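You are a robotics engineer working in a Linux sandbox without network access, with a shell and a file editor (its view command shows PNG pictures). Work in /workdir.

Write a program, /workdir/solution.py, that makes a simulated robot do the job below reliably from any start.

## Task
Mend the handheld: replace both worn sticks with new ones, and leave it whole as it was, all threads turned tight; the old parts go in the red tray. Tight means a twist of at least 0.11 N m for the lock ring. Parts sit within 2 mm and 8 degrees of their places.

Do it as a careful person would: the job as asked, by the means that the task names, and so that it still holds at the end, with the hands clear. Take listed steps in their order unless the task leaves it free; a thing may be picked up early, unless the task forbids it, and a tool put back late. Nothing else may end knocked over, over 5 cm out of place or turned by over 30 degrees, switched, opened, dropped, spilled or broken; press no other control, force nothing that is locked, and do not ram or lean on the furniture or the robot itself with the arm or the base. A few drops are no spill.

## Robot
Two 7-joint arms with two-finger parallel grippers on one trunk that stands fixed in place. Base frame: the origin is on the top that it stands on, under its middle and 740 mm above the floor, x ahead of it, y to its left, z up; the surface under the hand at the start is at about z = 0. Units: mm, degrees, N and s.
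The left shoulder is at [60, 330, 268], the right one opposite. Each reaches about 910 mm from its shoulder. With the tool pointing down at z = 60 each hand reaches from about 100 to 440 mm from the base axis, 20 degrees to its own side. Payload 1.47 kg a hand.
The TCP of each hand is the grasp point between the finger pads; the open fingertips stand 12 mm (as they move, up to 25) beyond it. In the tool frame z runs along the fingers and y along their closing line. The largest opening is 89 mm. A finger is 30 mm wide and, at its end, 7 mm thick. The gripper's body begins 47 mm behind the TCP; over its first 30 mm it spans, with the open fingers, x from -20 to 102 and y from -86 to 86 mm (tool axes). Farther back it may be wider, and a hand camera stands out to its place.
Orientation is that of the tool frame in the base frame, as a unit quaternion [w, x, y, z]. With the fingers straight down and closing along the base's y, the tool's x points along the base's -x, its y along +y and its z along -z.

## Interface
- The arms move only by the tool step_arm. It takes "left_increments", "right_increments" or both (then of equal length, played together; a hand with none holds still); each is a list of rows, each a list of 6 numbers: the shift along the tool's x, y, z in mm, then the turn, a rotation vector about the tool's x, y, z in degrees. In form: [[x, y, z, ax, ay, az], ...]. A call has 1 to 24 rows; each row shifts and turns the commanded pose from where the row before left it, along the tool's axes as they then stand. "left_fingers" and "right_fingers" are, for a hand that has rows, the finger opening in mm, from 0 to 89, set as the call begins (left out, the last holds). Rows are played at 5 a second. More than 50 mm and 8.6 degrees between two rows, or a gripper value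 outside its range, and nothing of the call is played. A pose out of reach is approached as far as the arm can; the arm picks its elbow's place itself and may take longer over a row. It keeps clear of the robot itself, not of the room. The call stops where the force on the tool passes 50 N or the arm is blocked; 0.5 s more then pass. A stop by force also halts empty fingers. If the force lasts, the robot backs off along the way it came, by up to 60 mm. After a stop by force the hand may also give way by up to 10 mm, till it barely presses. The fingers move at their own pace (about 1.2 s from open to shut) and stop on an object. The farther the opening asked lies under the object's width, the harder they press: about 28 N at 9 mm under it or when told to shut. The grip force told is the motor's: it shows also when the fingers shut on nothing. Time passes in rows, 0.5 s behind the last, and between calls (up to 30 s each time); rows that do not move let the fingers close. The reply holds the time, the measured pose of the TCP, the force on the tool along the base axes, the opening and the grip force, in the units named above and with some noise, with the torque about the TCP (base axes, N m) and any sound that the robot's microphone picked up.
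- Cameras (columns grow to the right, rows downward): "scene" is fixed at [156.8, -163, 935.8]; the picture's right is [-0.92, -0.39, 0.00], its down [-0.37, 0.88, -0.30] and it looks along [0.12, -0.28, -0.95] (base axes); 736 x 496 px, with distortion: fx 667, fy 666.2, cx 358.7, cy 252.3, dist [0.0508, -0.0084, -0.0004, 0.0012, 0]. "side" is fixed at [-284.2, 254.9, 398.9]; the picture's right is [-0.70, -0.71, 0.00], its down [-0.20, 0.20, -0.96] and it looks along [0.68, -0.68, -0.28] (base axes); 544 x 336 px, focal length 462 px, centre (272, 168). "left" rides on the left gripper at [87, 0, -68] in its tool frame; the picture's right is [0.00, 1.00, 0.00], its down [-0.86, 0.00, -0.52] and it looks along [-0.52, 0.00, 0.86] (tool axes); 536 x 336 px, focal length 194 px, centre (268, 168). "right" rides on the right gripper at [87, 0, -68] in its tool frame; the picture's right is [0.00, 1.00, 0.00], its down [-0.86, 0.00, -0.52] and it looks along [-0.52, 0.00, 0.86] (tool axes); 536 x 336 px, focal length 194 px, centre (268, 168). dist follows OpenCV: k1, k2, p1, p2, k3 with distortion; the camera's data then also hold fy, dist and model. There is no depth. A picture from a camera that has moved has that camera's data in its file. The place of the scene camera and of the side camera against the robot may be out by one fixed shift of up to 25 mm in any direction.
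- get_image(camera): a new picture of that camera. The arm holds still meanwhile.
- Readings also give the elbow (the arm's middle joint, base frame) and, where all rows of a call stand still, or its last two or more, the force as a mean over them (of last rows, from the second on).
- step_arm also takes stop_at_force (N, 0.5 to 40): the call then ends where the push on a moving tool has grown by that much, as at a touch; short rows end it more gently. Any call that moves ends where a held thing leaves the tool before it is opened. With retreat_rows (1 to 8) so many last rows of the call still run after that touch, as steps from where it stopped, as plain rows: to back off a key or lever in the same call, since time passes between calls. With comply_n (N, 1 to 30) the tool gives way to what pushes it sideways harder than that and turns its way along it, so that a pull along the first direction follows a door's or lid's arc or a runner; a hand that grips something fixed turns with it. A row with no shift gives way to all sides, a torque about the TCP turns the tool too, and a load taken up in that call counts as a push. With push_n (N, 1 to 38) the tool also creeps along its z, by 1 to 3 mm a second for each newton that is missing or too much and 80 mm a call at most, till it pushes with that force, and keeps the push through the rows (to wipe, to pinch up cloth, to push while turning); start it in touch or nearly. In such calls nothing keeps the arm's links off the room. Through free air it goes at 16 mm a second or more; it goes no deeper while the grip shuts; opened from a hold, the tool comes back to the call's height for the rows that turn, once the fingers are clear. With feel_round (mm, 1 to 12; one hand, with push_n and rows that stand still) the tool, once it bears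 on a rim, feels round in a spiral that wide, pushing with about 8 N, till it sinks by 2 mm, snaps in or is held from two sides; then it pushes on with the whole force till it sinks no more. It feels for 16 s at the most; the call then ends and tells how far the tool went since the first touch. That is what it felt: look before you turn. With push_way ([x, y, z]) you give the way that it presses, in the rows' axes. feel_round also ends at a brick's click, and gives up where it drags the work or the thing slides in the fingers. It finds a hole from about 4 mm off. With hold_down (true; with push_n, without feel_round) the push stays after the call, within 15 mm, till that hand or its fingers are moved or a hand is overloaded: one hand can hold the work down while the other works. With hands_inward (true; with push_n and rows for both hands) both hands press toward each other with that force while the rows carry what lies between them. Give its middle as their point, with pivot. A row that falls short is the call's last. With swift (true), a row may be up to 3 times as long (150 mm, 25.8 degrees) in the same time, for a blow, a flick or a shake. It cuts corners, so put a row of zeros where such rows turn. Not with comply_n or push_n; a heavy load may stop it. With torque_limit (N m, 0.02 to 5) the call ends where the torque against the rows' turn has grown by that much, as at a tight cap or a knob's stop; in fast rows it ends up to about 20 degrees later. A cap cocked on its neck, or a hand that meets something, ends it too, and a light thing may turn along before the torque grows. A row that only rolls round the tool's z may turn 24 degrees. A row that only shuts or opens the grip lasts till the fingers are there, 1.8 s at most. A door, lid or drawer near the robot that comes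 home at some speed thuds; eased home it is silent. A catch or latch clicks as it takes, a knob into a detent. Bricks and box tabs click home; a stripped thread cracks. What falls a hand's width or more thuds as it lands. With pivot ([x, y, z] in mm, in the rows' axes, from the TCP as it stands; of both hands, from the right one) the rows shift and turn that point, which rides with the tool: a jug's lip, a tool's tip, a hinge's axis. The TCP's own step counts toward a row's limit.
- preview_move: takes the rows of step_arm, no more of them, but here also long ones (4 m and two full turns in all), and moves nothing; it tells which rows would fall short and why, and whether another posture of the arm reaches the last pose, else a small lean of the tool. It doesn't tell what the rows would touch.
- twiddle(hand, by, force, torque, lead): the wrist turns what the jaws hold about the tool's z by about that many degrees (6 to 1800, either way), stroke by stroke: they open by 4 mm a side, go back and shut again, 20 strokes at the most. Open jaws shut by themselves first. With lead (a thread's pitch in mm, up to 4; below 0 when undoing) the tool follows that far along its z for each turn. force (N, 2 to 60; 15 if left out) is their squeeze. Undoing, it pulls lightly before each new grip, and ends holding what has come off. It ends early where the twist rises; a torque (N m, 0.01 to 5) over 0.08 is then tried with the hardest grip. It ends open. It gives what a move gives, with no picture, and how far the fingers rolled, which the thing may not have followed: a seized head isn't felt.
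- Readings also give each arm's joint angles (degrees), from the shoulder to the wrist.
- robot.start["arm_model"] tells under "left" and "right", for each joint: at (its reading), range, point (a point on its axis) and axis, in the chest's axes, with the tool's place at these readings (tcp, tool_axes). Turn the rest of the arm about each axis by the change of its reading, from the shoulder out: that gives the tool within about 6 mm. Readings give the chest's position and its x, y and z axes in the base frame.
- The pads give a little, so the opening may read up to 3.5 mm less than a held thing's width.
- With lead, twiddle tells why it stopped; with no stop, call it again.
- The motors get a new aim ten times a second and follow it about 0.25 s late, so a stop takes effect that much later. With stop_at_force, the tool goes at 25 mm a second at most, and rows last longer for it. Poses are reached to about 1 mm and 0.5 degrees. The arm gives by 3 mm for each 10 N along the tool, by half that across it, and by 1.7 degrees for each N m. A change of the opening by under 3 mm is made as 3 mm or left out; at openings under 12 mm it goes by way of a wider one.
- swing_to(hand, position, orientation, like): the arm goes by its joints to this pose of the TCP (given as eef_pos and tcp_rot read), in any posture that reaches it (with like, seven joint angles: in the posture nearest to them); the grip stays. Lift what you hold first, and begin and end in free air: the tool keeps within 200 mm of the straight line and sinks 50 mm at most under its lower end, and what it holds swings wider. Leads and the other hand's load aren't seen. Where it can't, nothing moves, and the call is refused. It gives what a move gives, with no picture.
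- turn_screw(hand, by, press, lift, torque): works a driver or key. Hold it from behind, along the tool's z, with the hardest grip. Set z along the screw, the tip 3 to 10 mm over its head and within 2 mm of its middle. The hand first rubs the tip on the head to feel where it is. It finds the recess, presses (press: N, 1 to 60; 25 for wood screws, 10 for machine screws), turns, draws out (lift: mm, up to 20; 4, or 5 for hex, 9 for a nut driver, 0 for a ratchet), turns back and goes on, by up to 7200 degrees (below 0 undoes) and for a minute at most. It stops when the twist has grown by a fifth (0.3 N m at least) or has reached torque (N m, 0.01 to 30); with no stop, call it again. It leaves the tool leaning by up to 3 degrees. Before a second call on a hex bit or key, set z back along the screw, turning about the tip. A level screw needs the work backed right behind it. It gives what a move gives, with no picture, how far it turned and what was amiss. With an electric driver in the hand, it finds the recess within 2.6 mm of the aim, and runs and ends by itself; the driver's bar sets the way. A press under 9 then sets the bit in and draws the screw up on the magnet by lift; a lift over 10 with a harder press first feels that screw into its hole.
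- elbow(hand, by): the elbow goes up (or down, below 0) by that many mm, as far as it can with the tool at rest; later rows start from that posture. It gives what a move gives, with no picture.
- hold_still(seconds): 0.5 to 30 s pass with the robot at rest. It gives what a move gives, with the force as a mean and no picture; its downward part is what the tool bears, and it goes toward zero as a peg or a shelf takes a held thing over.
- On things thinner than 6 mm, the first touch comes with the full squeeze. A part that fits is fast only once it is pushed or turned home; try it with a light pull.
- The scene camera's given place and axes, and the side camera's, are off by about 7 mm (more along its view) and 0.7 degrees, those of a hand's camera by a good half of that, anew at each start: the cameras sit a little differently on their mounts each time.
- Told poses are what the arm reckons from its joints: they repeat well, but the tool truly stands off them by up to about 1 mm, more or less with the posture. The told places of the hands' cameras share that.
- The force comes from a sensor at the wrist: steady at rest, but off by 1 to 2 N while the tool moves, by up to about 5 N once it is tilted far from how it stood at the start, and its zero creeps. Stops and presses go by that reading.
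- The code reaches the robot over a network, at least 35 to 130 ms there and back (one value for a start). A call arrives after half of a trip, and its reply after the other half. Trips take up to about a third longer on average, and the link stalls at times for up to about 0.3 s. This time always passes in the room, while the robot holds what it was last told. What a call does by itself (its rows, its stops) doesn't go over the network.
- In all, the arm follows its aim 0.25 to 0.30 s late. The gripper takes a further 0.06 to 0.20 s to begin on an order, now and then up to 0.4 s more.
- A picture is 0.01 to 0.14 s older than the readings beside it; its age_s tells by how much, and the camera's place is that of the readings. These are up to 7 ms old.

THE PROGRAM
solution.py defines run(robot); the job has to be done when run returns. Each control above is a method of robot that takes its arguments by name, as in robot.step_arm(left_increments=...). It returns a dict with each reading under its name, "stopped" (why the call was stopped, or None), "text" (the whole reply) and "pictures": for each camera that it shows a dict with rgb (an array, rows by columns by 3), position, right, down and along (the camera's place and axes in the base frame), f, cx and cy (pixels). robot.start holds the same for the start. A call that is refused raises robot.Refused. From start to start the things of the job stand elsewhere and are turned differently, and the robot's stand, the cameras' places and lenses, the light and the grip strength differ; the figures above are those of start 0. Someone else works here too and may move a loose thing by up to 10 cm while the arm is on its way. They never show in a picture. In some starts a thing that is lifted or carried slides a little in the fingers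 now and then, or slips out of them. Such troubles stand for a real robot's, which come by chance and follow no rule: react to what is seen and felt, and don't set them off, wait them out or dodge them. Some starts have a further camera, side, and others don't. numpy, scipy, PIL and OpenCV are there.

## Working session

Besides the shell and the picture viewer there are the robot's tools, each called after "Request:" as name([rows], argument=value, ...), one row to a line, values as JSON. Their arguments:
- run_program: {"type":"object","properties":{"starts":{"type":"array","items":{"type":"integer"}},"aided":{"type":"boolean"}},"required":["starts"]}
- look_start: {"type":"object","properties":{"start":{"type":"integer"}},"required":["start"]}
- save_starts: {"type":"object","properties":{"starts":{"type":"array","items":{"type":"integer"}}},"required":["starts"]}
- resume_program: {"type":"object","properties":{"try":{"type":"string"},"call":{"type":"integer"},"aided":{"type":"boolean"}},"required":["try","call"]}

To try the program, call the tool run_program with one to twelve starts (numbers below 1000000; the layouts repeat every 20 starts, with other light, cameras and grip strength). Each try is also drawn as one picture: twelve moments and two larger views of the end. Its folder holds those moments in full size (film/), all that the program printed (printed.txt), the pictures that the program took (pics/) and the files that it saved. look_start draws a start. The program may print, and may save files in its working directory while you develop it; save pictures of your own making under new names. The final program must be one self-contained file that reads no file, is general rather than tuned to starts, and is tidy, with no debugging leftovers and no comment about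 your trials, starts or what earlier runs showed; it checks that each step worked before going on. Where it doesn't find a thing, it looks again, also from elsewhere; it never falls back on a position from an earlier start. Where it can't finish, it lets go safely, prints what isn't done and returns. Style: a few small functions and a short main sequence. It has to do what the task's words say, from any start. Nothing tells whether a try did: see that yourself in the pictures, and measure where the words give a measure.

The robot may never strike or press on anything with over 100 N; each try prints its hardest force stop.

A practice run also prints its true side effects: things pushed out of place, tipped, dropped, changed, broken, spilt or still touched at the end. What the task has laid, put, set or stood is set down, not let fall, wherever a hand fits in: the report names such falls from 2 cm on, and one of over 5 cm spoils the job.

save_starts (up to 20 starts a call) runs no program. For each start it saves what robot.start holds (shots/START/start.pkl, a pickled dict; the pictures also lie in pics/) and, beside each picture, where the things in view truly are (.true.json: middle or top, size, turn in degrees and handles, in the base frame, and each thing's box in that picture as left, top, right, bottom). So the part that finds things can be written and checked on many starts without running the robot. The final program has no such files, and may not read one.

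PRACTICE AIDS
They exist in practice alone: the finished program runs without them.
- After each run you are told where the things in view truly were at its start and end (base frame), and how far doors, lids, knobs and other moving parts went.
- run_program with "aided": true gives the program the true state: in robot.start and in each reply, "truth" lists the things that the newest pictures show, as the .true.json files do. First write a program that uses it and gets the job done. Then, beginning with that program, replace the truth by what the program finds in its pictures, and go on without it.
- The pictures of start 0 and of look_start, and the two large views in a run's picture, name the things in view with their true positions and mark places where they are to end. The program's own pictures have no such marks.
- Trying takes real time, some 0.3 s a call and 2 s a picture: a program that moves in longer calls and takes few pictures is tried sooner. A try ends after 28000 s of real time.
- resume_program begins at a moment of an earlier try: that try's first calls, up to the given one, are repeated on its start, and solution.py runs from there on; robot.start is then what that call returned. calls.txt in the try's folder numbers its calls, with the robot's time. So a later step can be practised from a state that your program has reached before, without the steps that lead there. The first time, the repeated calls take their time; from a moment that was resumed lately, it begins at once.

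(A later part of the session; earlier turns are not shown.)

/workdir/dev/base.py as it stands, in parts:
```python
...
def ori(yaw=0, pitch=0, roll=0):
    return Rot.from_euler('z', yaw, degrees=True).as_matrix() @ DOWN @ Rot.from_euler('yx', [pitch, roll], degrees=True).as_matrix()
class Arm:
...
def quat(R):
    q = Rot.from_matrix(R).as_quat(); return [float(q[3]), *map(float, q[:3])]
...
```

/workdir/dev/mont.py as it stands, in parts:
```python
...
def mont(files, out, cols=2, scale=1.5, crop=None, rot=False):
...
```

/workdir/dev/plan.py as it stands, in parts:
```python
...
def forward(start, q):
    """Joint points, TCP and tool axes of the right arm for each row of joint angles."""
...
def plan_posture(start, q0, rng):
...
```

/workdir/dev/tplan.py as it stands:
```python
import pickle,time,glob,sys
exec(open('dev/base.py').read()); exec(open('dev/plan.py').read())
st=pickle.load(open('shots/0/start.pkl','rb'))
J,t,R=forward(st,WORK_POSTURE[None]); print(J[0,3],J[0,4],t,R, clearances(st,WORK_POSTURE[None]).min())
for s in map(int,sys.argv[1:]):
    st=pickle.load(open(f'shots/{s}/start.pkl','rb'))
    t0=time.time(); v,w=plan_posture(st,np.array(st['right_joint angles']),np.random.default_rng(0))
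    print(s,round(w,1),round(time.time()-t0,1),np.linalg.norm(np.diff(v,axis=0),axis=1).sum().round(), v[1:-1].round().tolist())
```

Request:
resume_program(try="017_start11", call=271, aided=true)

```text
start 11: the program ran to its end; ended at 425 s after 27 calls; force stops 0; side effects: hh ring1 is still touched; picture: runs/018_start11/film.png
truly, at the start (base frame, mm): new stick middle [295.0, -164.0, 22.0], turned -86.0 degrees; new stick middle [299.0, -218.0, 22.0], turned -86.0 degrees; lock ring middle [192.0, -221.0, 33.0], turned -90.0 degrees; lock ring middle [192.0, -389.0, 33.0], turned -90.0 degrees; worn stick middle [190.0, -221.0, 32.0], turned -90.0 degrees; worn stick middle [190.0, -389.0, 32.0], turned -90.0 degrees; red tray top [301.0, -410.0, 4.0], turned -90.0 degrees; leaflet middle [464.0, -340.0, 133.0], turned -88.0 degrees; wiring chart middle [536.0, 135.0, 133.0], turned -90.0 degrees; drift logger middle [388.0, 52.0, 33.0], turned -90.0 degrees; stick jig middle [388.0, 218.0, 45.0], turned -90.0 degrees; blue plug middle [270.0, -55.0, 6.0], turned -180.0 degrees; red plug middle [227.0, -55.0, 6.0], turned -180.0 degrees; green tray middle [299.0, -191.0, 6.0], turned -86.0 degrees; red tray middle [301.0, -410.0, 9.0], turned -90.0 degrees; yellow plug middle [184.0, -55.0, 6.0], turned -180.0 degrees
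truly, at the end (base frame, mm): new stick middle [295.0, -164.0, 22.0], turned -86.0 degrees; new stick middle [189.0, -389.0, 32.0], turned -94.0 degrees; lock ring middle [193.0, -221.0, 33.0], turned -90.0 degrees; lock ring middle [191.0, -389.0, 33.0], turned -88.0 degrees; worn stick middle [191.0, -221.0, 32.0], turned -90.0 degrees; worn stick middle [298.0, -410.0, 22.0], turned -89.0 degrees; red tray top [301.0, -410.0, 4.0], turned -90.0 degrees; handheld middle [180.0, -305.0, 20.0], turned -90.0 degrees; red tray middle [301.0, -410.0, 9.0], turned -90.0 degrees; green tray middle [299.0, -191.0, 6.0], turned -86.0 degrees; leaflet middle [464.0, -340.0, 133.0], turned -88.0 degrees; stick jig middle [388.0, 218.0, 45.0], turned -90.0 degrees; yellow plug middle [184.0, -55.0, 6.0], turned -180.0 degrees; red plug middle [227.0, -55.0, 6.0], turned -180.0 degrees; green plug middle [141.0, -55.0, 6.0], turned -180.0 degrees; blue plug middle [270.0, -55.0, 6.0], turned -180.0 degrees
4 3 5] w=43.2 gf=24.6  [('lock', [191.0, -389.0, 33.0], -88.0, 0, [27.0, 38.0])]
33      t=406.1 p=[ 192.3 -389.7   54.9] e=[168.07   0.    -0.  ] f=[0.6 0.  2.7] tq=[-4 -4 14] w=42.8 gf=25.3  [('lock', [191.0, -389.0, 33.0], -88.0, 0, [27.0, 38.0])]
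36      t=407.5 p=[ 191.2 -389.4   55. ] e=[165.64  -0.03   0.23] f=[-1.2 -0.3  3.6] tq=[14 -2 44] w=42.8 gf=24.9  [('lock', [191.0, -389.0, 33.0], -88.0, 0, [27.0, 38.0])]
39      t=408.9 p=[ 191.4 -389.4   55.1] e=[162.75   0.1    0.13] f=[-0.3  0.   3.4] tq=[-3  0 54] w=43.2 gf=25.1  [('lock', [191.0, -389.0, 33.0], -88.0, 0, [27.0, 38.0])]
42      t=410.4 p=[ 191.8 -389.6   54.9] e=[159.38   0.11   0.02] f=[ 0.5 -0.5  3.5] tq=[-3  0 45] w=43.5 gf=25.1  [('lock', [191.0, -389.0, 33.0], -88.0, 0, [27.0, 38.0])]
45      t=411.8 p=[ 191.8 -389.6   55. ] e=[156.57   0.22   0.05] f=[ 0.2 -0.2  3.4] tq=[ 0  2 38] w=43.5 gf=25.0  [('lock', [191.0, -389.0, 33.0], -88.0, 0, [27.0, 38.0])]
48      t=413.3 p=[ 191.7 -389.6   54.9] e=[153.4    0.22   0.05] f=[ 0.5 -0.5  3.1] tq=[ 3  5 30] w=44.0 gf=25.0  [('lock', [191.0, -389.0, 33.0], -88.0, 0, [27.0, 38.0])]
51      t=414.7 p=[ 192.  -389.8   54.9] e=[149.98   0.25  -0.05] f=[ 0.8 -0.7  3.2] tq=[-1  5 25] w=44.0 gf=24.5  [('lock', [191.0, -389.0, 33.0], -88.0, 0, [27.0, 38.0])]
54      t=416.1 p=[ 191.4 -389.3   54.9] e=[147.23   0.19   0.17] f=[-0.5 -0.1  3.8] tq=[17 -2 19] w=43.5 gf=25.1  [('lock', [191.0, -389.0, 33.0], -88.0, 0, [27.0, 38.0])]
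57      t=417.6 p=[ 191.9 -389.7   54.9] e=[144.11   0.07   0.14] f=[ 1.3 -0.5  3. ] tq=[-2  2 15] w=43.5 gf=25.0  [('lock', [191.0, -389.0, 33.0], -88.0, 0, [27.0, 38.0])]
60      t=419.0 p=[ 192.2 -390.    54.9] e=[140.85  -0.04   0.11] f=[ 1.2 -0.4  3.1] tq=[-1  4  3] w=43.2 gf=25.4  [('lock', [191.0, -389.0, 33.0], -88.0, 0, [27.0, 38.0])]
63      t=420.4 p=[ 191.5 -389.6   55. ] e=[138.06   0.    -0.  ] f=[-0.5  0.6  3.9] tq=[ 1  0 15] w=42.8 gf=24.6  [('lock', [191.0, -389.0, 33.0], -88.0, 0, [27.0, 38.0])]
66      t=421.9 p=[ 191.7 -389.8   55. ] e=[135.59   0.15  -0.06] f=[ 0.4 -0.5  2.9] tq=[ 0  4 49] w=42.8 gf=25.0  [('lock', [191.0, -389.0, 33.0], -88.0, 0, [27.0, 38.0])]
69      t=423.3 p=[ 191.9 -390.    54.9] e=[132.97   0.05  -0.11] f=[-0.1 -0.8  2.8] tq=[ 3  3 52] w=43.2 gf=24.8  [('lock', [191.0, -389.0, 33.0], -88.0, 0, [27.0, 38.0])]
72      t=424.7 p=[ 191.6 -389.8   54.9] e=[129.59   0.16   0.2 ] f=[-0.7 -0.4  3.2] tq=[ 2  2 44] w=43.5 gf=24.5  [('lock', [191.0, -389.0, 33.0], -88.0, 0, [27.0, 38.0])]
```

```bash
cd /workdir; sed 's/stopped in row.*asked; the/STOP/' runs/018_start11/printed.txt | cut -c1-200 | head -16
```

```text
start   t=386.5 p=[ 190.6 -388.6   63.2] e=[-159.13   -0.13   -0.09] f=[-0.4  1.4  2.1] tq=[10  5 -1] w=30.0 gf=1.2  [('lock', [192.0, -390.0, 33.0], -74.0, 0, [27.0, 38.0])]
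grip    t=390.3 p=[ 191.2 -389.7   54.1] e=[-159.13   -0.11    0.02] f=[-0.3  0.   0.4] tq=[5 2 0] w=43.5 gf=24.6  [('lock', [192.0, -390.0, 33.0], -74.0, 0, [27.0, 38.0])]
3       t=391.7 p=[ 191.1 -389.7   54.1] e=[-162.05    0.     -0.  ] f=[-0.3  0.2  0. ] tq=[ 1 -3 10] w=43.5 gf=24.6  [('lock', [192.0, -390.0, 33.0], -77.0, 0, [27.0, 38.0])]
6       t=393.1 p=[ 191.1 -389.6   54.1] e=[-164.83    0.     -0.  ] f=[-0.1 -0.1 -0.1] tq=[-1  5 15] w=43.5 gf=24.5  [('lock', [192.0, -390.0, 33.0], -79.0, 0, [27.0, 38.0])]
9       t=394.6 p=[ 191.1 -389.6   54. ] e=[-168.07    0.     -0.  ] f=[-0.4 -0.2  0. ] tq=[ 1  1 16] w=43.5 gf=25.5  [('lock', [192.0, -390.0, 33.0], -82.0, 0, [27.0, 38.0])]
12      t=396.0 p=[ 191.  -389.6   54. ] e=[-170.82   -0.01   -0.11] f=[-0.8 -0.1  0.3] tq=[-1  1 12] w=43.5 gf=25.1  [('lock', [191.0, -390.0, 33.0], -85.0, 0, [27.0, 38.0])]
15      t=397.5 p=[ 190.9 -389.5   54. ] e=[-173.81    0.11   -0.12] f=[-0.6  0.   0.2] tq=[-3 -2 18] w=43.5 gf=25.0  [('lock', [191.0, -390.0, 33.0], -88.0, 0, [27.0, 38.0])]
18      t=398.9 p=[ 191.5 -389.4   54.1] e=[-176.79    0.23   -0.12] f=[-0.2 -0.5  0.3] tq=[-2 -1 28] w=44.0 gf=24.8  [('lock', [191.0, -389.0, 33.0], -88.0, 0, [27.0, 38.0])]
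21      t=400.3 p=[ 191.7 -389.4   54.4] e=[-179.77    0.11   -0.11] f=[ 0.8 -0.1  0.8] tq=[ 3  5 25] w=44.0 gf=25.3  [('lock', [191.0, -389.0, 33.0], -88.0, 0, [27.0, 38.0])]
24      t=401.8 p=[ 192.1 -389.5   54.5] e=[177.14   0.23   0.01] f=[-0.3 -0.3  3.3] tq=[ 2  0 19] w=43.5 gf=25.0  [('lock', [191.0, -389.0, 33.0], -88.0, 0, [27.0, 38.0])]
27      t=403.2 p=[ 192.  -389.6   54.8] e=[173.93   0.11   0.01] f=[2.7 1.3 3.2] tq=[ 6  0 11] w=43.5 gf=24.7  [('lock', [191.0, -389.0, 33.0], -88.0, 0, [27.0, 38.0])]
30      t=404.6 p=[ 192.  -389.6   54.9] e=[170.94   0.11   0.01] f=[ 0.3 -0.4  3.6] tq=[4 3 5] w=43.2 gf=24.6  [('lock', [191.0, -389.0, 33.0], -88.0, 0, [27.0, 38.0])]
33      t=406.1 p=[ 192.3 -389.7   54.9] e=[168.07   0.    -0.  ] f=[0.6 0.  2.7] tq=[-4 -4 14] w=42.8 gf=25.3  [('lock', [191.0, -389.0, 33.0], -88.0, 0, [27.0, 38.0])]
36      t=407.5 p=[ 191.2 -389.4   55. ] e=[165.64  -0.03   0.23] f=[-1.2 -0.3  3.6] tq=[14 -2 44] w=42.8 gf=24.9  [('lock', [191.0, -389.0, 33.0], -88.0, 0, [27.0, 38.0])]
39      t=408.9 p=[ 191.4 -389.4   55.1] e=[162.75   0.1    0.13] f=[-0.3  0.   3.4] tq=[-3  0 54] w=43.2 gf=25.1  [('lock', [191.0, -389.0, 33.0], -88.0, 0, [27.0, 38.0])]
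42      t=410.4 p=[ 191.8 -389.6   54.9] e=[159.38   0.11   0.02] f=[ 0.5 -0.5  3.5] tq=[-3  0 45] w=43.5 gf=25.1  [('lock', [191.0, -389.0, 33.0], -88.0, 0, [27.0, 38.0])]
```

```bash
cd /workdir; cat > dev/lay.py <<'E'
import json,glob,numpy as np,cv2,sys
sys.path.insert(0,'dev'); from mont import mont
def truth(s):
    T={}
    for k in range(s%20,200,20):
      for f in glob.glob(f'shots/{k}/pics/*.true.json'):
        for t in json.load(open(f))['things']:
            c=t.get('centre') or t.get('top')
            if t['name']=='red tray' and 'top' in t: t=dict(t,size=[116,74],centre=t['top'])
            T[(t['name'],round(c[0]/8),round(c[1]/8))]=t
    return list(T.values())
if __name__=='__main__':
  ims=[]
  for s in range(20):
    im=np.full((400,350,3),255,np.uint8)
    P=lambda x,y:(int((100-y)/2),int((750-x)/2))
    for t in truth(s):
        c=t['centre']; sz=t['size']; a=np.radians(t['yaw'])
        if t.get('tilt',0)>45: sz=[sz[2],sz[1]]
        pts=[P(c[0]+np.cos(a)*i*sz[0]/2-np.sin(a)*j*sz[1]/2,c[1]+np.sin(a)*i*sz[0]/2+np.cos(a)*j*sz[1]/2) for i,j in[(1,1),(1,-1),(-1,-1),(-1,1)]]
        col={'red tray':(0,0,255),'green tray':(0,200,0),'new stick':(255,0,0)}.get(t['name'],(0,0,0))
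        cv2.polylines(im,[np.array(pts)],True,col,1)
    cv2.circle(im,P(60,-330),25,(128,128,128),1);cv2.circle(im,P(20,0),20,(128,128,128),1);cv2.putText(im,str(s),(5,390),0,.6,0)
    ims.append(im)
  mont(ims,'v/a.png',5,1)
E
python3 dev/lay.py
```

```text
(no output)
```

View /workdir/v/a.png

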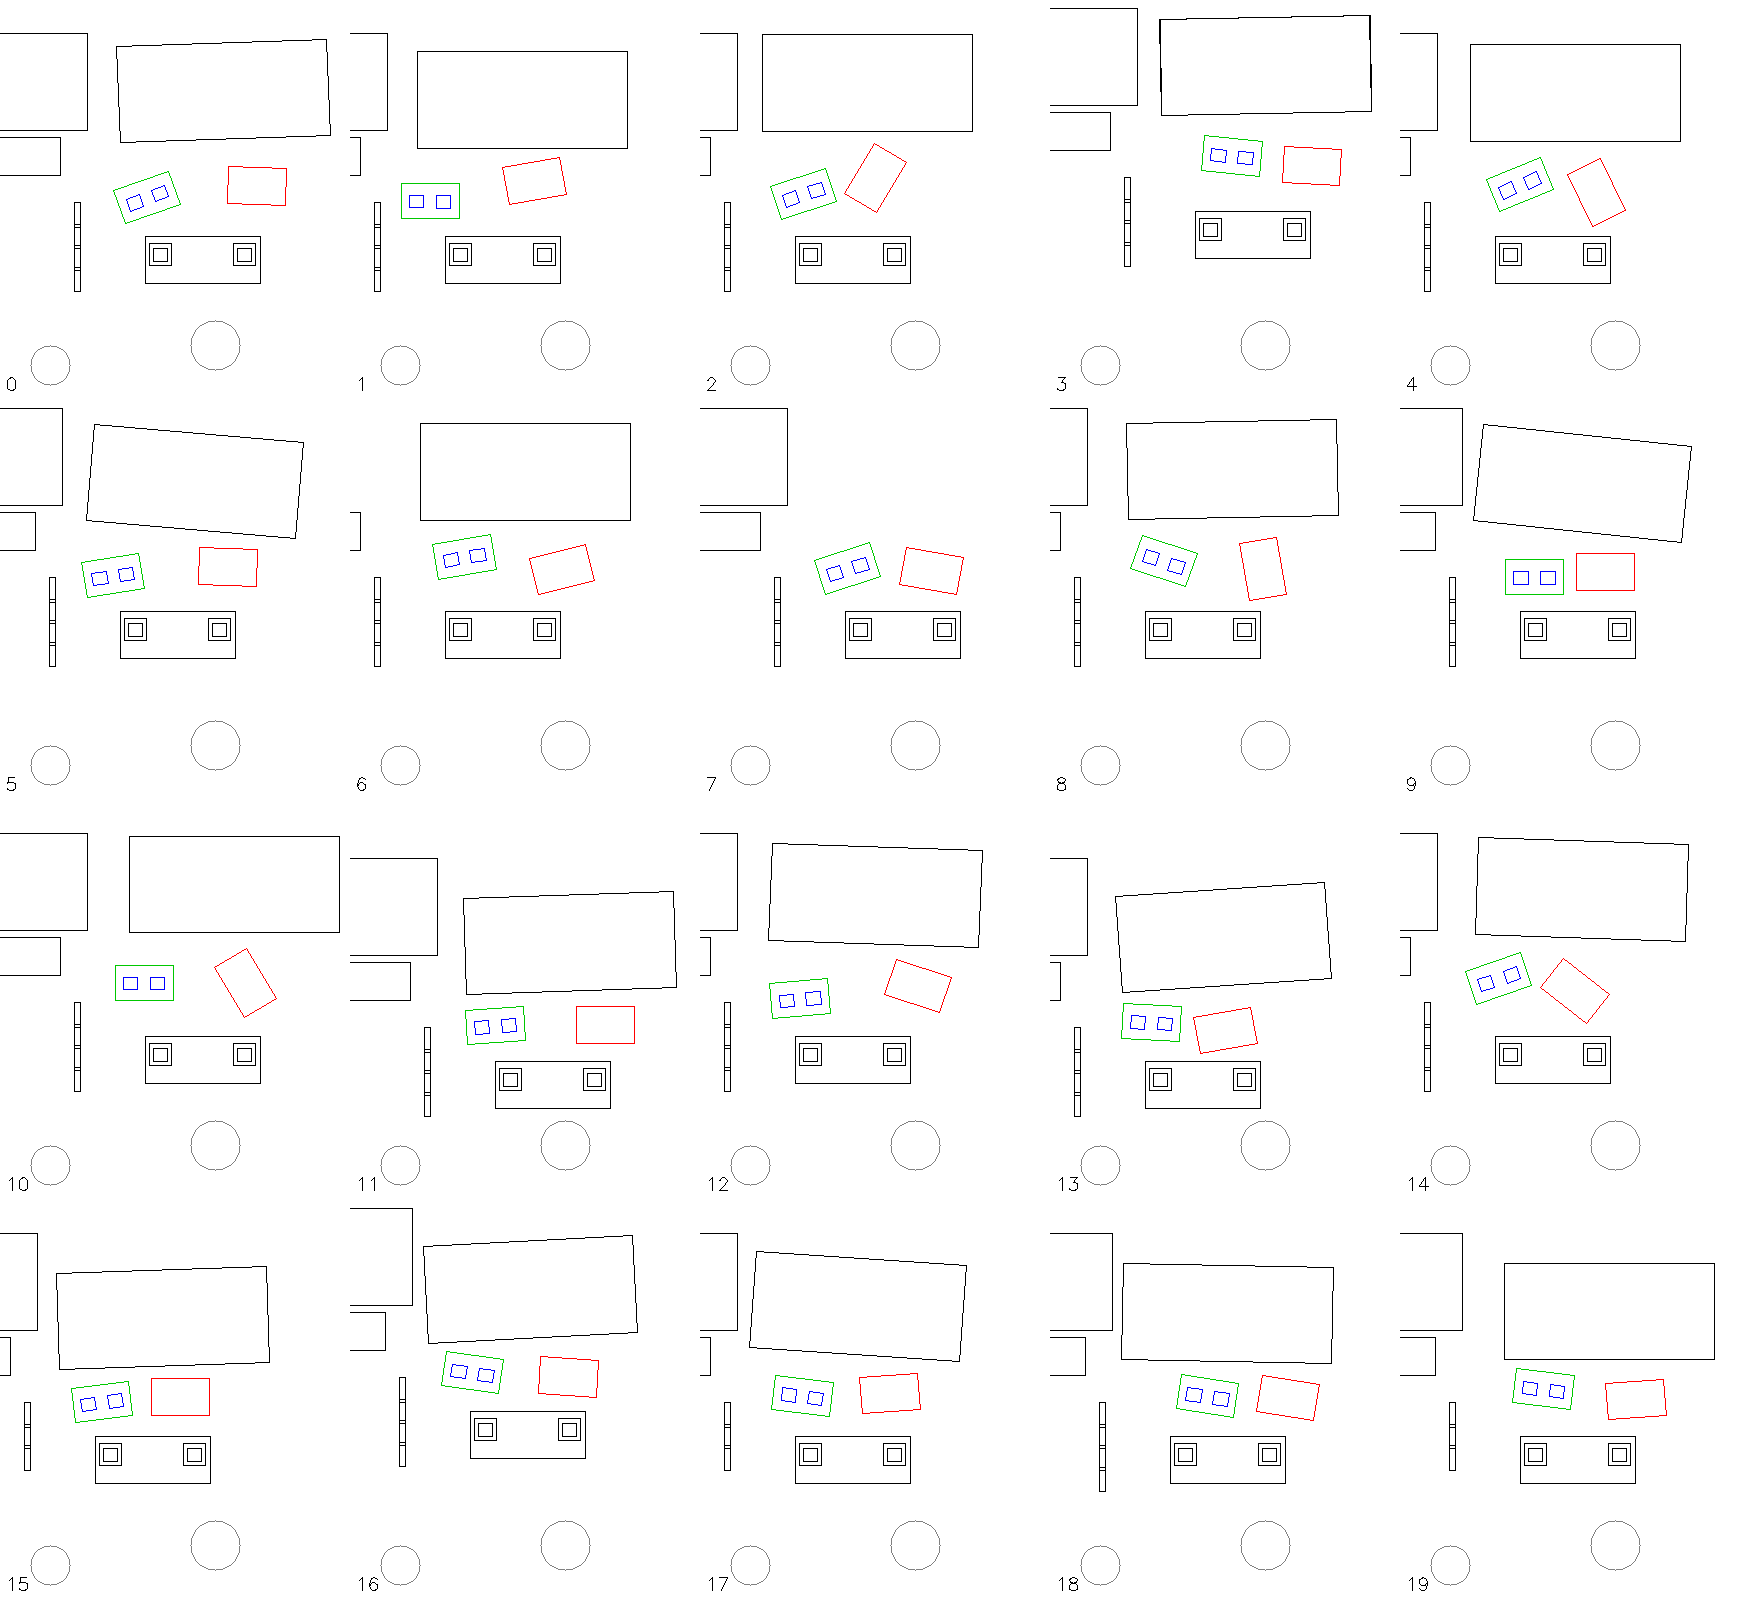

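```bash
cd /workdir; python3 dev/tplan.py 0 1 11 13 33 31 51 53 71 73 91 93 111 131 133 151 171 173 | cut -c1-150
cat > dev/aided.py <<'E'
def heading(xy):
    return np.degrees(np.arctan2(xy[1] + 330, xy[0] - 60))

class Failure(Exception): pass

class Hand:
    def __init__(s, robot):
        s.robot, s.n = robot, 0
        s.read(robot.start); s.aim, s.axes = s.p, s.R
    def read(s, r):
        s.r = r
        s.p, s.width, s.stopped = np.array(r['right_eef_pos'], float), r['right_grip_width'], r['stopped'] if 'stopped' in r else None
        s.R = Rot.from_quat(np.roll(r['right_tcp_rot'], -1)).as_matrix()
        s.force, s.torque = np.array(r['right_ft_force']), np.array(r['right_ft_torque'])
    @property
    def yaw(s):
        return (np.degrees(np.arctan2(-s.axes[1, 0], -s.axes[0, 0])) - 60) % 360 - 300
    def step(s, rows, fingers=None, **kw):
        if fingers is not None: kw['right_fingers'] = fingers
        s.read(s.robot.step_arm(right_increments=np.array(rows, float).tolist(), **kw))
        for row in np.array(rows, float):
            s.aim, s.axes = s.aim + s.axes @ row[:3], s.axes @ Rot.from_rotvec(row[3:], degrees=True).as_matrix()
        if s.stopped or 'push_n' in kw: s.aim, s.axes = s.p, s.R
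        if s.stopped and 'as was asked' not in s.stopped: s.log('STOP ' + s.stopped)
    def go(s, xy, z, yaw=None, mm=30, **kw):
        yaw = s.yaw if yaw is None else yaw
        n = int(np.ceil(max(np.linalg.norm([*xy, z] - s.aim) / mm, abs(yaw - s.yaw) / 8, 1)))
        points, frames = np.linspace(s.aim, [*xy, z], n + 1), [s.axes] + [ori(y) for y in np.linspace(s.yaw, yaw, n + 1)[1:]]
        rows = [[*(a.T @ (q - p)), *Rot.from_matrix(a.T @ b).as_rotvec(degrees=True)] for p, q, a, b in zip(points, points[1:], frames, frames[1:])]
        for i in range(0, n, 24):
            s.step(rows[i:i + 24], **kw)
            if s.stopped: return False
        return True
    def lift(s, z, **kw): return s.go(s.aim[:2], z, **kw)
    def grip(s, w): s.step([[0] * 6], w)
    def touch(s, xy, z, force=2.5):
        s.go(xy, z, mm=2.5, stop_at_force=force)
        return s.p[2]
    def look(s, name):
        r = s.robot.get_image(camera='right'); s.n += 1
        s.truth = r['truth']
        pickle.dump(dict(pic=r['pictures']['right'], p=s.p, R=s.R, w=s.width, truth=r['truth'], aim=s.aim), open(f'{s.n:02d}_{name}.pkl', 'wb'))
    def log(s, tag):
        t = [x for x in s.r.get('truth', []) if 'centre' in x and x['name'] in ('lock ring', 'new stick', 'worn stick') and np.hypot(*(np.array(x['centre'][:2]) - s.p[:2])) < 30]
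        print(f"{tag:8s} t={s.r.get('t')} p={s.p} yaw={s.yaw:.0f} fz={s.force[2]} tq={s.torque[2]} w={s.width}", [(x['name'][:4], (np.array(x['centre']) - s.p).round(1).tolist(), x['yaw'], x['tilt']) for x in t], [l for l in s.r['text'].split('\n') if 'sound' in l.lower()])

def see(h, name):
    out = []
    for t in h.truth:
        if t['name'] == name:
            c = np.array(t.get('centre') or t['top'], float); a = np.radians(t['yaw'] + 90)
            if 'stick' in name: c[:2] += 2 * np.array([np.cos(a), np.sin(a)])
            out.append((c[:2], t['yaw'] + 90, c[2], t.get('tilt', 0)))
    return out
def nearest(h, name, xy):
    return min(see(h, name), key=lambda t: np.linalg.norm(t[0] - xy))

def unfold(h):
    robot = h.robot
    l = Arm(robot, 'left')
    l.go([l.p[0] - 30, l.p[1], 350]); l.go([330, 300, 350])
    h.grip(58)
    vias, worst = plan_posture(robot.start, np.array(robot.start['right_joint angles']), np.random.default_rng(0))
    _, tcps, axes = forward(robot.start, vias)
    for q, p, R in list(zip(vias, tcps, axes))[1:]:
        h.read(robot.swing_to(hand='right', position=p.tolist(), orientation=quat(R), like=q.tolist()))
        if h.stopped: h.log('SWING ' + h.stopped)
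    h.aim, h.axes = h.p, h.R
    h.step([[0, 0, 0, *Rot.from_matrix(h.axes.T @ ori(h.yaw)).as_rotvec(degrees=True)]])

def roll(h, deg, per, dz=0, **kw):
    n = int(np.ceil(abs(deg) / per))
    h.step([[0] * 6] + [[0, 0, dz / n, 0, 0, deg / n]] * n, **kw)

def unscrew(h, c):
    mid = heading(c) - 180
    h.go(c, 85, mid - 45, fingers=56); h.look('ring')
    c = nearest(h, 'lock ring', c)[0]
    h.go(c, 70); h.touch(c, 54.5); h.log('down')
    for k in range(16):
        roll(h, -90, 15, -0.375, fingers=30)
        if k >= 7:
            h.step([[0] * 6] * 3); f0 = h.force[2]
            h.step([[0, 0, -3, 0, 0, 0]] + [[0] * 6] * 3); h.log(f'pull{k} {h.force[2] - f0:.1f}')
            if h.force[2] - f0 > -1.2: break
            h.step([[0, 0, 3, 0, 0, 0]])
        roll(h, 90, 22.5, fingers=52)
    h.lift(86, mm=8); h.log('off'); h.look('ring_held')
    return c

def run(robot):
    h = Hand(robot); unfold(h); h.log('work')
    h.look('ov0'); T = {}
    h.go([300, -280], 200, -90); h.look('ov1')
    h.go([300, -130], 200, -90); h.look('ov2')
    h.go([290, -250], 180, -160); h.look('ov3')
    sockets = sorted([t[0] for t in see(h, 'lock ring')], key=lambda c: -c[1])
    mid = np.mean(sockets, 0)
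    red = see(h, 'red tray'); new = see(h, 'new stick')
    h.go([290, -250], 180, -90); h.look('ov4')
    red = red or see(h, 'red tray'); new = see(h, 'new stick') if len(new) < 2 else new
    c = sockets[0]; y0 = heading(c) - 180
    for i, (yaw, z, d) in enumerate([(45, 85, 0), (-45, 85, 0), (0, 140, 0), (0, 85, 50), (60, 85, 0)]):
        h.go(c + [d * .5, -d], z, y0 + yaw); h.look('cal')
    spots = [mid + [-20, 172], mid + [42, 172]]
    for k, c in enumerate(sockets):
        sockets[k] = unscrew(h, c)
        s = spots[k]
        h.go(s, 86, heading(s) - 180); h.log('carried')
        h.lift(45); h.touch(s, 22); h.log('parked'); h.grip(56); h.lift(85); h.look('parked')
    for k, c in enumerate(sockets):
        h.go(c, 85, heading(c) - 145, fingers=36); h.look('worn')
        c = nearest(h, 'worn stick', c)[0]
        h.go(c, 65, mm=8); h.grip(5); h.log('worn'); h.lift(98, mm=8); h.log('out'); h.look('worn_held')
        r = red[0][0]
        h.go(r - [40, 0], 98, heading(r) - 150); h.look('red'); h.log('carried')
        red = see(h, 'red tray'); r, a = red[0][0], np.radians(red[0][1] + 90)
        r = r + (25 if k == 0 else -25) * np.array([np.cos(a), np.sin(a)])
        h.go(r, 98); h.look('red_over'); h.lift(68); h.touch(r, 48); h.log('in tray'); h.grip(36); h.lift(90); h.look('red_done')
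    for k, c in enumerate(sockets):
        yaw = heading(c) - 145
        h.go(c, 90, yaw, fingers=36); h.look('socket')
        rr = nearest(h, 'handheld', c); c = rr[0] + [12, 84 - 168 * k]
        n = min(new, key=lambda t: -t[0][1]); new = [t for t in new if t is not n]
        h.go(n[0], 85, yaw + n[1]); h.look('new')
        n = nearest(h, 'new stick', n[0])
        h.go(n[0], 85, yaw + n[1]); h.touch(n[0], 55); h.grip(5); h.log('new'); h.lift(98, mm=12); h.look('new_held')
        h.go(c, 98, yaw); h.log('carried'); h.look('new_over')
        for d in [(0, 0)] + [(r * np.cos(a), r * np.sin(a)) for r, m in ((1.2, 6), (2.4, 12)) for a in np.arange(m) * 2 * np.pi / m]:
            h.go(c + d, 87, yaw); z = h.touch(c + d, 60); h.log('probe')
            if z < 76: break
        for dy in (3, -3, 6, -6, 9, -9):
            if z < 67: break
            h.lift(z + 1); h.go(c + d, z + 1, yaw + dy); z = h.touch(c + d, 60); h.log('key')
        h.grip(36); h.lift(85); h.look('new_in'); h.log('new_in')
    for k, c in enumerate(sockets):
        s = spots[k]; y0 = heading(c) - 180
        h.go(c, 85, y0 + 45, fingers=56); h.look('fitted'); c = nearest(h, 'new stick', c)[0]
        h.go(s, 85, heading(s) - 180); h.lift(60); h.look('loose')
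        s = nearest(h, 'lock ring', s)[0]
        h.go(s, 50); h.touch(s, 27); h.grip(30); h.log('ring'); h.lift(86, mm=15); h.look('loose_held')
        h.go(c, 86, y0 + 45); h.log('carried'); h.look('ring_over')
        for d in [(0, 0)] + [(r * np.cos(a), r * np.sin(a)) for r, m in ((1.5, 6), (3, 12)) for a in np.arange(m) * 2 * np.pi / m]:
            h.go(c + d, 77); z = h.touch(c + d, 52); h.log('probe')
            if z < 65: break
        for i in range(16):
            roll(h, 90, 10, fingers=30, push_n=3, torque_limit=0.2); h.log(f'turn{i}')
            if h.stopped:
                h.step([[0] * 6] * 4); h.log('still')
                break
            roll(h, -90, 22.5, fingers=52)
        h.grip(56); h.lift(85); h.look('done'); h.log('done')
    h.go([290, -250], 180, -160); h.look('end')
E
cat dev/base.py dev/plan.py dev/aided.py > solution.py
```

```text
[  52.12 -178.22  523.91] [ 362.92 -321.29  445.08] [[ 290.7  -277.71  201.03]] [[[-1.    0.03 -0.03]
  [ 0.03  1.    0.02]
  [ 0.03  0.01 -1.  ]]] 35.38381290064356
0 0.0 0.5 403.0 [[-13.0, -39.0, 24.0, 133.0, -13.0, 41.0, 87.0], [33.0, -5.0, -18.0, 128.0, -67.0, -34.0, 49.0], [72.0, 13.0, -74.0, 137.0, -110.0, -5
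1 0.0 0.5 397.0 [[-15.0, -50.0, 29.0, 142.0, -5.0, 54.0, 108.0], [45.0, 3.0, -18.0, 129.0, -71.0, -23.0, 38.0], [70.0, 2.0, -71.0, 130.0, -107.0, -47.
11 0.0 0.5 306.0 [[123.0, 17.0, -100.0, 94.0, -34.0, 75.0, -100.0], [128.0, 38.0, -120.0, 95.0, -40.0, 33.0, -64.0], [133.0, 42.0, -131.0, 115.0, -85.
13 0.0 0.5 379.0 [[-18.0, -24.0, 32.0, 129.0, -1.0, 54.0, 136.0], [39.0, -10.0, -15.0, 124.0, -58.0, -1.0, 65.0], [94.0, 11.0, -83.0, 128.0, -116.0, -
33 0.0 0.5 323.0 [[85.0, 79.0, -123.0, 116.0, 22.0, 69.0, 109.0], [85.0, 70.0, -136.0, 113.0, -30.0, 19.0, 57.0], [97.0, 38.0, -125.0, 130.0, -125.0, 
31 0.0 0.5 276.0 [[64.0, -20.0, -37.0, 123.0, -47.0, 30.0, -122.0], [89.0, 3.0, -75.0, 128.0, -93.0, -40.0, -74.0], [102.0, 20.0, -97.0, 134.0, -120.0
51 0.0 0.5 270.0 [[68.0, -27.0, -47.0, 124.0, -40.0, 47.0, -136.0], [95.0, -17.0, -71.0, 129.0, -83.0, -6.0, -82.0], [103.0, 4.0, -87.0, 130.0, -109.0
53 0.0 0.5 383.0 [[11.0, -24.0, 22.0, 132.0, -8.0, 53.0, 138.0], [59.0, -6.0, -22.0, 157.0, -49.0, -20.0, 45.0], [98.0, 25.0, -91.0, 138.0, -107.0, -5
71 0.0 0.5 248.0 [[122.0, -14.0, -87.0, 115.0, -46.0, 60.0, -138.0], [128.0, 5.0, -95.0, 117.0, -62.0, 29.0, -119.0], [130.0, 24.0, -104.0, 125.0, -92
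73 0.0 0.5 438.0 [[-74.0, -33.0, 72.0, 99.0, 8.0, 67.0, 147.0], [21.0, -17.0, 0.0, 110.0, -66.0, 2.0, 75.0], [79.0, 11.0, -62.0, 121.0, -114.0, -39.0,
91 0.0 0.5 329.0 [[128.0, 23.0, -99.0, 85.0, -31.0, 66.0, -103.0], [126.0, 26.0, -128.0, 101.0, -64.0, -44.0, -26.0], [117.0, 24.0, -133.0, 118.0, -10
93 0.0 0.5 442.0 [[-79.0, -31.0, 67.0, 100.0, 2.0, 70.0, 146.0], [9.0, -12.0, -4.0, 89.0, -60.0, -8.0, 81.0], [62.0, -0.0, -54.0, 98.0, -99.0, -47.0, 
111 0.0 0.5 306.0 [[124.0, 5.0, -110.0, 94.0, -30.0, 85.0, -116.0], [129.0, 41.0, -126.0, 115.0, -46.0, 46.0, -82.0], [132.0, 36.0, -138.0, 109.0, -96
131 0.0 0.5 383.0 [[7.0, -28.0, 27.0, 134.0, -16.0, 22.0, 102.0], [21.0, -16.0, 8.0, 131.0, -36.0, -3.0, 67.0], [90.0, 18.0, -81.0, 139.0, -120.0, -60
133 0.0 0.5 327.0 [[91.0, 57.0, -122.0, 120.0, 34.0, 79.0, 118.0], [107.0, 46.0, -129.0, 103.0, -17.0, 28.0, 76.0], [116.0, 42.0, -129.0, 96.0, -68.0,
151 0.0 0.5 398.0 [[-28.0, -27.0, 31.0, 131.0, 3.0, 51.0, 131.0], [49.0, -6.0, -25.0, 139.0, -51.0, -27.0, 62.0], [86.0, 11.0, -75.0, 142.0, -99.0, -4
171 0.0 0.5 270.0 [[137.0, 10.0, -95.0, 105.0, -57.0, 52.0, -124.0], [132.0, 31.0, -114.0, 109.0, -91.0, 7.0, -90.0], [123.0, 36.0, -117.0, 113.0, -11
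173 0.0 0.5 323.0 [[85.0, 78.0, -123.0, 116.0, 22.0, 69.0, 110.0], [85.0, 70.0, -136.0, 113.0, -30.0, 19.0, 57.0], [97.0, 38.0, -125.0, 130.0, -125.0,
```

Request:
run_program(starts=[2,13], aided=true)

```text
start 2: the program ran to its end; ended at 348 s after 240 calls; force stops 0; side effects: none; picture: runs/019_start2/film.png
truly, at the start (base frame, mm): new stick middle [352.0, -82.0, 22.0], turned -71.0 degrees; new stick middle [369.0, -133.0, 22.0], turned -71.0 degrees; lock ring middle [242.0, -121.0, 33.0], turned -90.0 degrees; lock ring middle [242.0, -289.0, 33.0], turned -90.0 degrees; worn stick middle [240.0, -121.0, 32.0], turned -90.0 degrees; worn stick middle [240.0, -289.0, 32.0], turned -90.0 degrees; red tray top [394.0, -251.0, 4.0], turned 149.0 degrees; handheld middle [230.0, -205.0, 20.0], turned -90.0 degrees; red tray middle [394.0, -251.0, 9.0], turned 149.0 degrees; green tray middle [362.0, -107.0, 6.0], turned -71.0 degrees; blue plug middle [320.0, 46.0, 6.0], turned -180.0 degrees; leaflet middle [584.0, -235.0, 133.0], turned -90.0 degrees; red plug middle [277.0, 46.0, 6.0], turned -180.0 degrees; drift logger middle [438.0, 152.0, 33.0], turned -90.0 degrees; yellow plug middle [234.0, 46.0, 6.0], turned -180.0 degrees; green plug middle [191.0, 46.0, 6.0], turned -180.0 degrees
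truly, at the end (base frame, mm): new stick middle [239.0, -121.0, 32.0], turned -90.0 degrees; new stick middle [241.0, -289.0, 32.0], turned -90.0 degrees; lock ring middle [241.0, -120.0, 33.0], turned 46.0 degrees; lock ring middle [242.0, -288.0, 33.0], turned -88.0 degrees; worn stick middle [414.0, -263.0, 22.0], turned -130.0 degrees; worn stick middle [370.0, -240.0, 22.0], turned -94.0 degrees; red tray top [394.0, -251.0, 4.0], turned 149.0 degrees; handheld middle [230.0, -204.0, 20.0], turned -90.0 degrees; red tray middle [394.0, -251.0, 9.0], turned 149.0 degrees; green tray middle [362.0, -107.0, 6.0], turned -71.0 degrees; leaflet middle [584.0, -235.0, 133.0], turned -90.0 degrees; stick jig middle [438.0, 318.0, 45.0], turned -90.0 degrees; red plug middle [277.0, 46.0, 6.0], turned -180.0 degrees; blue plug middle [320.0, 46.0, 6.0], turned -180.0 degrees; yellow plug middle [234.0, 46.0, 6.0], turned -180.0 degrees; green plug middle [191.0, 46.0, 6.0], turned -180.0 degrees
1 [('new ', [-1.4, -0.1, -52.9], -91.0, 0), ('lock', [0.6, -0.1, -51.9], 46.0, 0)] []
ring     t=292.1 p=[283.8 -33.2  26.8] yaw=-127 fz=0.2 tq=0.02 w=44.1 [('lock', [0.2, 0.2, -20.8], -94.0, 0)] []
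carried  t=296.1 p=[ 242.8 -289.1   86.1] yaw=-122 fz=0.0 tq=0.02 w=44.1 [('new ', [-1.8, 0.1, -54.1], -90.0, 0), ('lock', [0.2, 0.1, -21.1], -89.0, 0)] []
probe    t=299.5 p=[ 243.1 -289.2   57.1] yaw=-122 fz=0.8 tq=0.01 w=44.1 [('new ', [-2.1, 0.2, -25.1], -89.0, 0), ('lock', [-0.1, 0.2, -21.1], -89.0, 0)] []
turn0    t=302.1 p=[ 243.  -289.4   56.7] yaw=-212 fz=4.0 tq=0.04 w=44.1 [('new ', [-2.0, 0.4, -24.7], -89.0, 0), ('lock', [0.0, 0.4, -21.7], -179.0, 0)] []
turn1    t=307.2 p=[ 243.2 -289.2   55.7] yaw=-212 fz=0.4 tq=0.01 w=44.1 [('new ', [-2.2, 0.2, -23.7], -89.0, 0), ('lock', [-0.2, 0.2, -20.7], 91.0, 0)] []
turn2    t=312.5 p=[ 243.1 -289.4   55. ] yaw=-212 fz=0.5 tq=0.01 w=44.1 [('new ', [-2.1, 0.4, -23.0], -89.0, 0), ('lock', [-0.1, 0.4, -20.0], 1.0, 0)] []
turn3    t=317.8 p=[ 243.1 -289.2   53.8] yaw=-213 fz=4.0 tq=0.04 w=44.1 [('new ', [-2.1, 0.2, -21.8], -89.0, 0), ('lock', [-0.1, 0.2, -19.8], -89.0, 0)] []
turn4    t=323.1 p=[ 242.8 -289.1   53.1] yaw=-212 fz=3.7 tq=0.03 w=44.1 [('new ', [-1.8, 0.1, -21.1], -89.0, 0), ('lock', [0.2, 0.1, -19.1], -179.0, 0)] []
turn5    t=328.5 p=[ 243.4 -289.9   52.6] yaw=-212 fz=3.8 tq=0.04 w=44.1 [('new ', [-2.4, 0.9, -20.6], -89.0, 0), ('lock', [-0.4, 0.9, -19.6], 91.0, 0)] []
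turn6    t=333.4 p=[ 243.6 -290.    52.7] yaw=-212 fz=4.0 tq=0.03 w=44.1 [('new ', [-2.6, 1.0, -20.7], -89.0, 0), ('lock', [-0.6, 1.0, -19.7], 2.0, 0)] []
turn7    t=338.8 p=[ 243.8 -289.5   52.5] yaw=-212 fz=2.9 tq=0.13 w=43.7 [('new ', [-2.8, 0.5, -20.5], -90.0, 0), ('lock', [-0.8, 0.5, -19.5], -84.0, 0)] []
STOP stopped in row 4 (right hand): the torque grew by the amount asked; the commanded pose is now the measured one t=342.7 p=[ 242.3 -288.2   52.4] yaw=-136 fz=0.6 tq=0.05 w=42.8 [('new ', [-1.3, -0.8, -20.4], -90.0, 0), ('lock', [-0.3, 0.2, -19.4], -88.0, 0)] []
turn8    t=342.7 p=[ 242.3 -288.2   52.4] yaw=-136 fz=0.6 tq=0.05 w=42.8 [('new ', [-1.3, -0.8, -20.4], -90.0, 0), ('lock', [-0.3, 0.2, -19.4], -88.0, 0)] []
still    t=344.1 p=[ 242.3 -288.2   52.4] yaw=-136 fz=0.2 tq=0.08 w=42.8 [('new ', [-1.3, -0.8, -20.4], -90.0, 0), ('lock', [-0.3, 0.2, -19.4], -88.0, 0)] []
done     t=346.2 p=[ 242.  -288.5   84.9] yaw=-136 fz=0.0 tq=0.01 w=56.1 [('new ', [-1.0, -0.5, -52.9], -90.0, 0), ('lock', [0.0, 0.5, -51.9], -88.0, 0)] []

start 13: the program ran to its end; ended at 358 s after 238 calls; force stops 0; side effects: none; picture: runs/019_start13/film.png
truly, at the start (base frame, mm): new stick middle [305.0, -76.0, 22.0], turned -93.0 degrees; new stick middle [302.0, -130.0, 22.0], turned -93.0 degrees; lock ring middle [192.0, -121.0, 33.0], turned -90.0 degrees; lock ring middle [192.0, -289.0, 33.0], turned -90.0 degrees; worn stick middle [190.0, -121.0, 32.0], turned -90.0 degrees; worn stick middle [190.0, -289.0, 32.0], turned -90.0 degrees; red tray top [289.0, -251.0, 4.0], turned -80.0 degrees; leaflet middle [475.0, -247.0, 133.0], turned -86.0 degrees; drift logger middle [388.0, 152.0, 33.0], turned -90.0 degrees; red tray middle [289.0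, -251.0, 9.0], turned -80.0 degrees; wiring chart middle [536.0, 235.0, 133.0], turned -90.0 degrees; green tray middle [305.0, -103.0, 6.0], turned -93.0 degrees; blue plug middle [270.0, 45.0, 6.0], turned -180.0 degrees; red plug middle [227.0, 45.0, 6.0], turned -180.0 degrees; handheld middle [180.0, -205.0, 20.0], turned -90.0 degrees; yellow plug middle [184.0, 45.0, 6.0], turned -180.0 degrees
truly, at the end (base frame, mm): new stick middle [189.0, -121.0, 32.0], turned -88.0 degrees; new stick middle [191.0, -289.0, 32.0], turned -89.0 degrees; lock ring middle [191.0, -121.0, 33.0], turned 1.0 degrees; lock ring middle [193.0, -289.0, 33.0], turned -99.0 degrees; worn stick middle [285.0, -226.0, 22.0], turned -134.0 degrees; worn stick middle [293.0, -276.0, 22.0], turned -93.0 degrees; red tray top [289.0, -251.0, 4.0], turned -80.0 degrees; red tray middle [289.0, -251.0, 9.0], turned -80.0 degrees; handheld middle [180.0, -205.0, 20.0], turned -90.0 degrees; leaflet middle [475.0, -247.0, 133.0], turned -86.0 degrees; green tray middle [305.0, -103.0, 6.0], turned -93.0 degrees; stick jig middle [388.0, 318.0, 45.0], turned -90.0 degrees; wiring chart middle [536.0, 235.0, 133.0], turned -90.0 degrees; blue plug middle [270.0, 45.0, 6.0], turned -180.0 degrees; red plug middle [227.0, 45.0, 6.0], turned -180.0 degrees; drift logger middle [388.0, 152.0, 33.0], turned -90.0 degrees
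new ', [-1.9, -0.1, -21.3], -89.0, 0), ('lock', [0.1, -0.1, -20.3], 1.0, 0)] []
done     t=292.4 p=[ 192.  -121.4   84.7] yaw=-164 fz=0.1 tq=0.0 w=56.0 [('new ', [-2.0, 0.4, -52.7], -89.0, 0), ('lock', [0.0, 0.4, -51.7], 0.0, 0)] []
ring     t=302.7 p=[233.9 -32.7  27. ] yaw=-120 fz=0.2 tq=0.01 w=44.0 [('lock', [0.1, 0.7, -21.0], -91.0, 0)] []
carried  t=306.8 p=[ 193.3 -288.5   85.1] yaw=-118 fz=0.2 tq=0.01 w=43.6 [('new ', [-2.3, -0.5, -53.1], -90.0, 0), ('lock', [0.7, 0.5, -21.1], -94.0, 0)] []
probe    t=310.3 p=[ 194.2 -288.9   58.7] yaw=-117 fz=1.2 tq=0.01 w=43.6 [('new ', [-3.2, -0.1, -26.7], -91.0, 0), ('lock', [0.8, -0.1, -20.7], -94.0, 0)] []
turn0    t=312.9 p=[ 193.6 -289.    57.3] yaw=-208 fz=5.1 tq=0.03 w=42.8 [('new ', [-2.6, 0.0, -25.3], -90.0, 0), ('lock', [-0.6, 0.0, -22.3], 169.0, 0)] []
turn1    t=318.9 p=[ 192.8 -288.7   56.1] yaw=-208 fz=1.2 tq=0.03 w=42.8 [('new ', [-1.8, -0.3, -24.1], -89.0, 0), ('lock', [0.2, -0.3, -21.1], 78.0, 0)] []
turn2    t=324.4 p=[ 193.3 -288.9   56. ] yaw=-207 fz=3.8 tq=0.01 w=42.4 [('new ', [-2.3, -0.1, -24.0], -89.0, 0), ('lock', [-0.3, -0.1, -21.0], -12.0, 0)] []
turn3    t=330.6 p=[ 192.8 -288.1   54.5] yaw=-207 fz=1.0 tq=0.03 w=42.4 [('new ', [-1.8, -0.9, -22.5], -89.0, 0), ('lock', [0.2, 0.1, -20.5], -102.0, 0)] []
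turn4    t=336.4 p=[ 192.6 -288.3   53.2] yaw=-208 fz=1.0 tq=0.0 w=42.4 [('new ', [-1.6, -0.7, -21.2], -89.0, 0), ('lock', [0.4, 0.3, -19.2], 167.0, 0)] []
turn5    t=341.7 p=[ 192.9 -288.3   53. ] yaw=-207 fz=0.7 tq=-0.02 w=42.4 [('new ', [-1.9, -0.7, -21.0], -89.0, 0), ('lock', [0.1, 0.3, -20.0], 78.0, 0)] []
turn6    t=347.0 p=[ 193.4 -289.1   53.2] yaw=-207 fz=1.3 tq=0.01 w=42.4 [('new ', [-2.4, 0.1, -21.2], -89.0, 0), ('lock', [-0.4, 0.1, -20.2], -12.0, 0)] []
STOP stopped in row 10 (right hand): the torque grew by the amount asked; the commanded pose is now the measured one t=352.2 p=[ 193.3 -289.4   53.4] yaw=-204 fz=0.1 tq=-0.16 w=42.4 [('new ', [-2.3, 0.4, -21.4], -89.0, 0), ('lock', [-0.3, 0.4, -20.4], -99.0, 0)] []
turn7    t=352.2 p=[ 193.3 -289.4   53.4] yaw=-204 fz=0.1 tq=-0.16 w=42.4 [('new ', [-2.3, 0.4, -21.4], -89.0, 0), ('lock', [-0.3, 0.4, -20.4], -99.0, 0)] []
still    t=353.6 p=[ 193.3 -289.4   53.4] yaw=-204 fz=0.5 tq=-0.14 w=42.4 [('new ', [-2.3, 0.4, -21.4], -89.0, 0), ('lock', [-0.3, 0.4, -20.4], -99.0, 0)] []
done     t=355.9 p=[ 193.  -289.1   84.5] yaw=-204 fz=0.1 tq=0.01 w=56.0 [('new ', [-2.0, 0.1, -52.5], -89.0, 0), ('lock', [0.0, 0.1, -51.5], -99.0, 0)] []
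```

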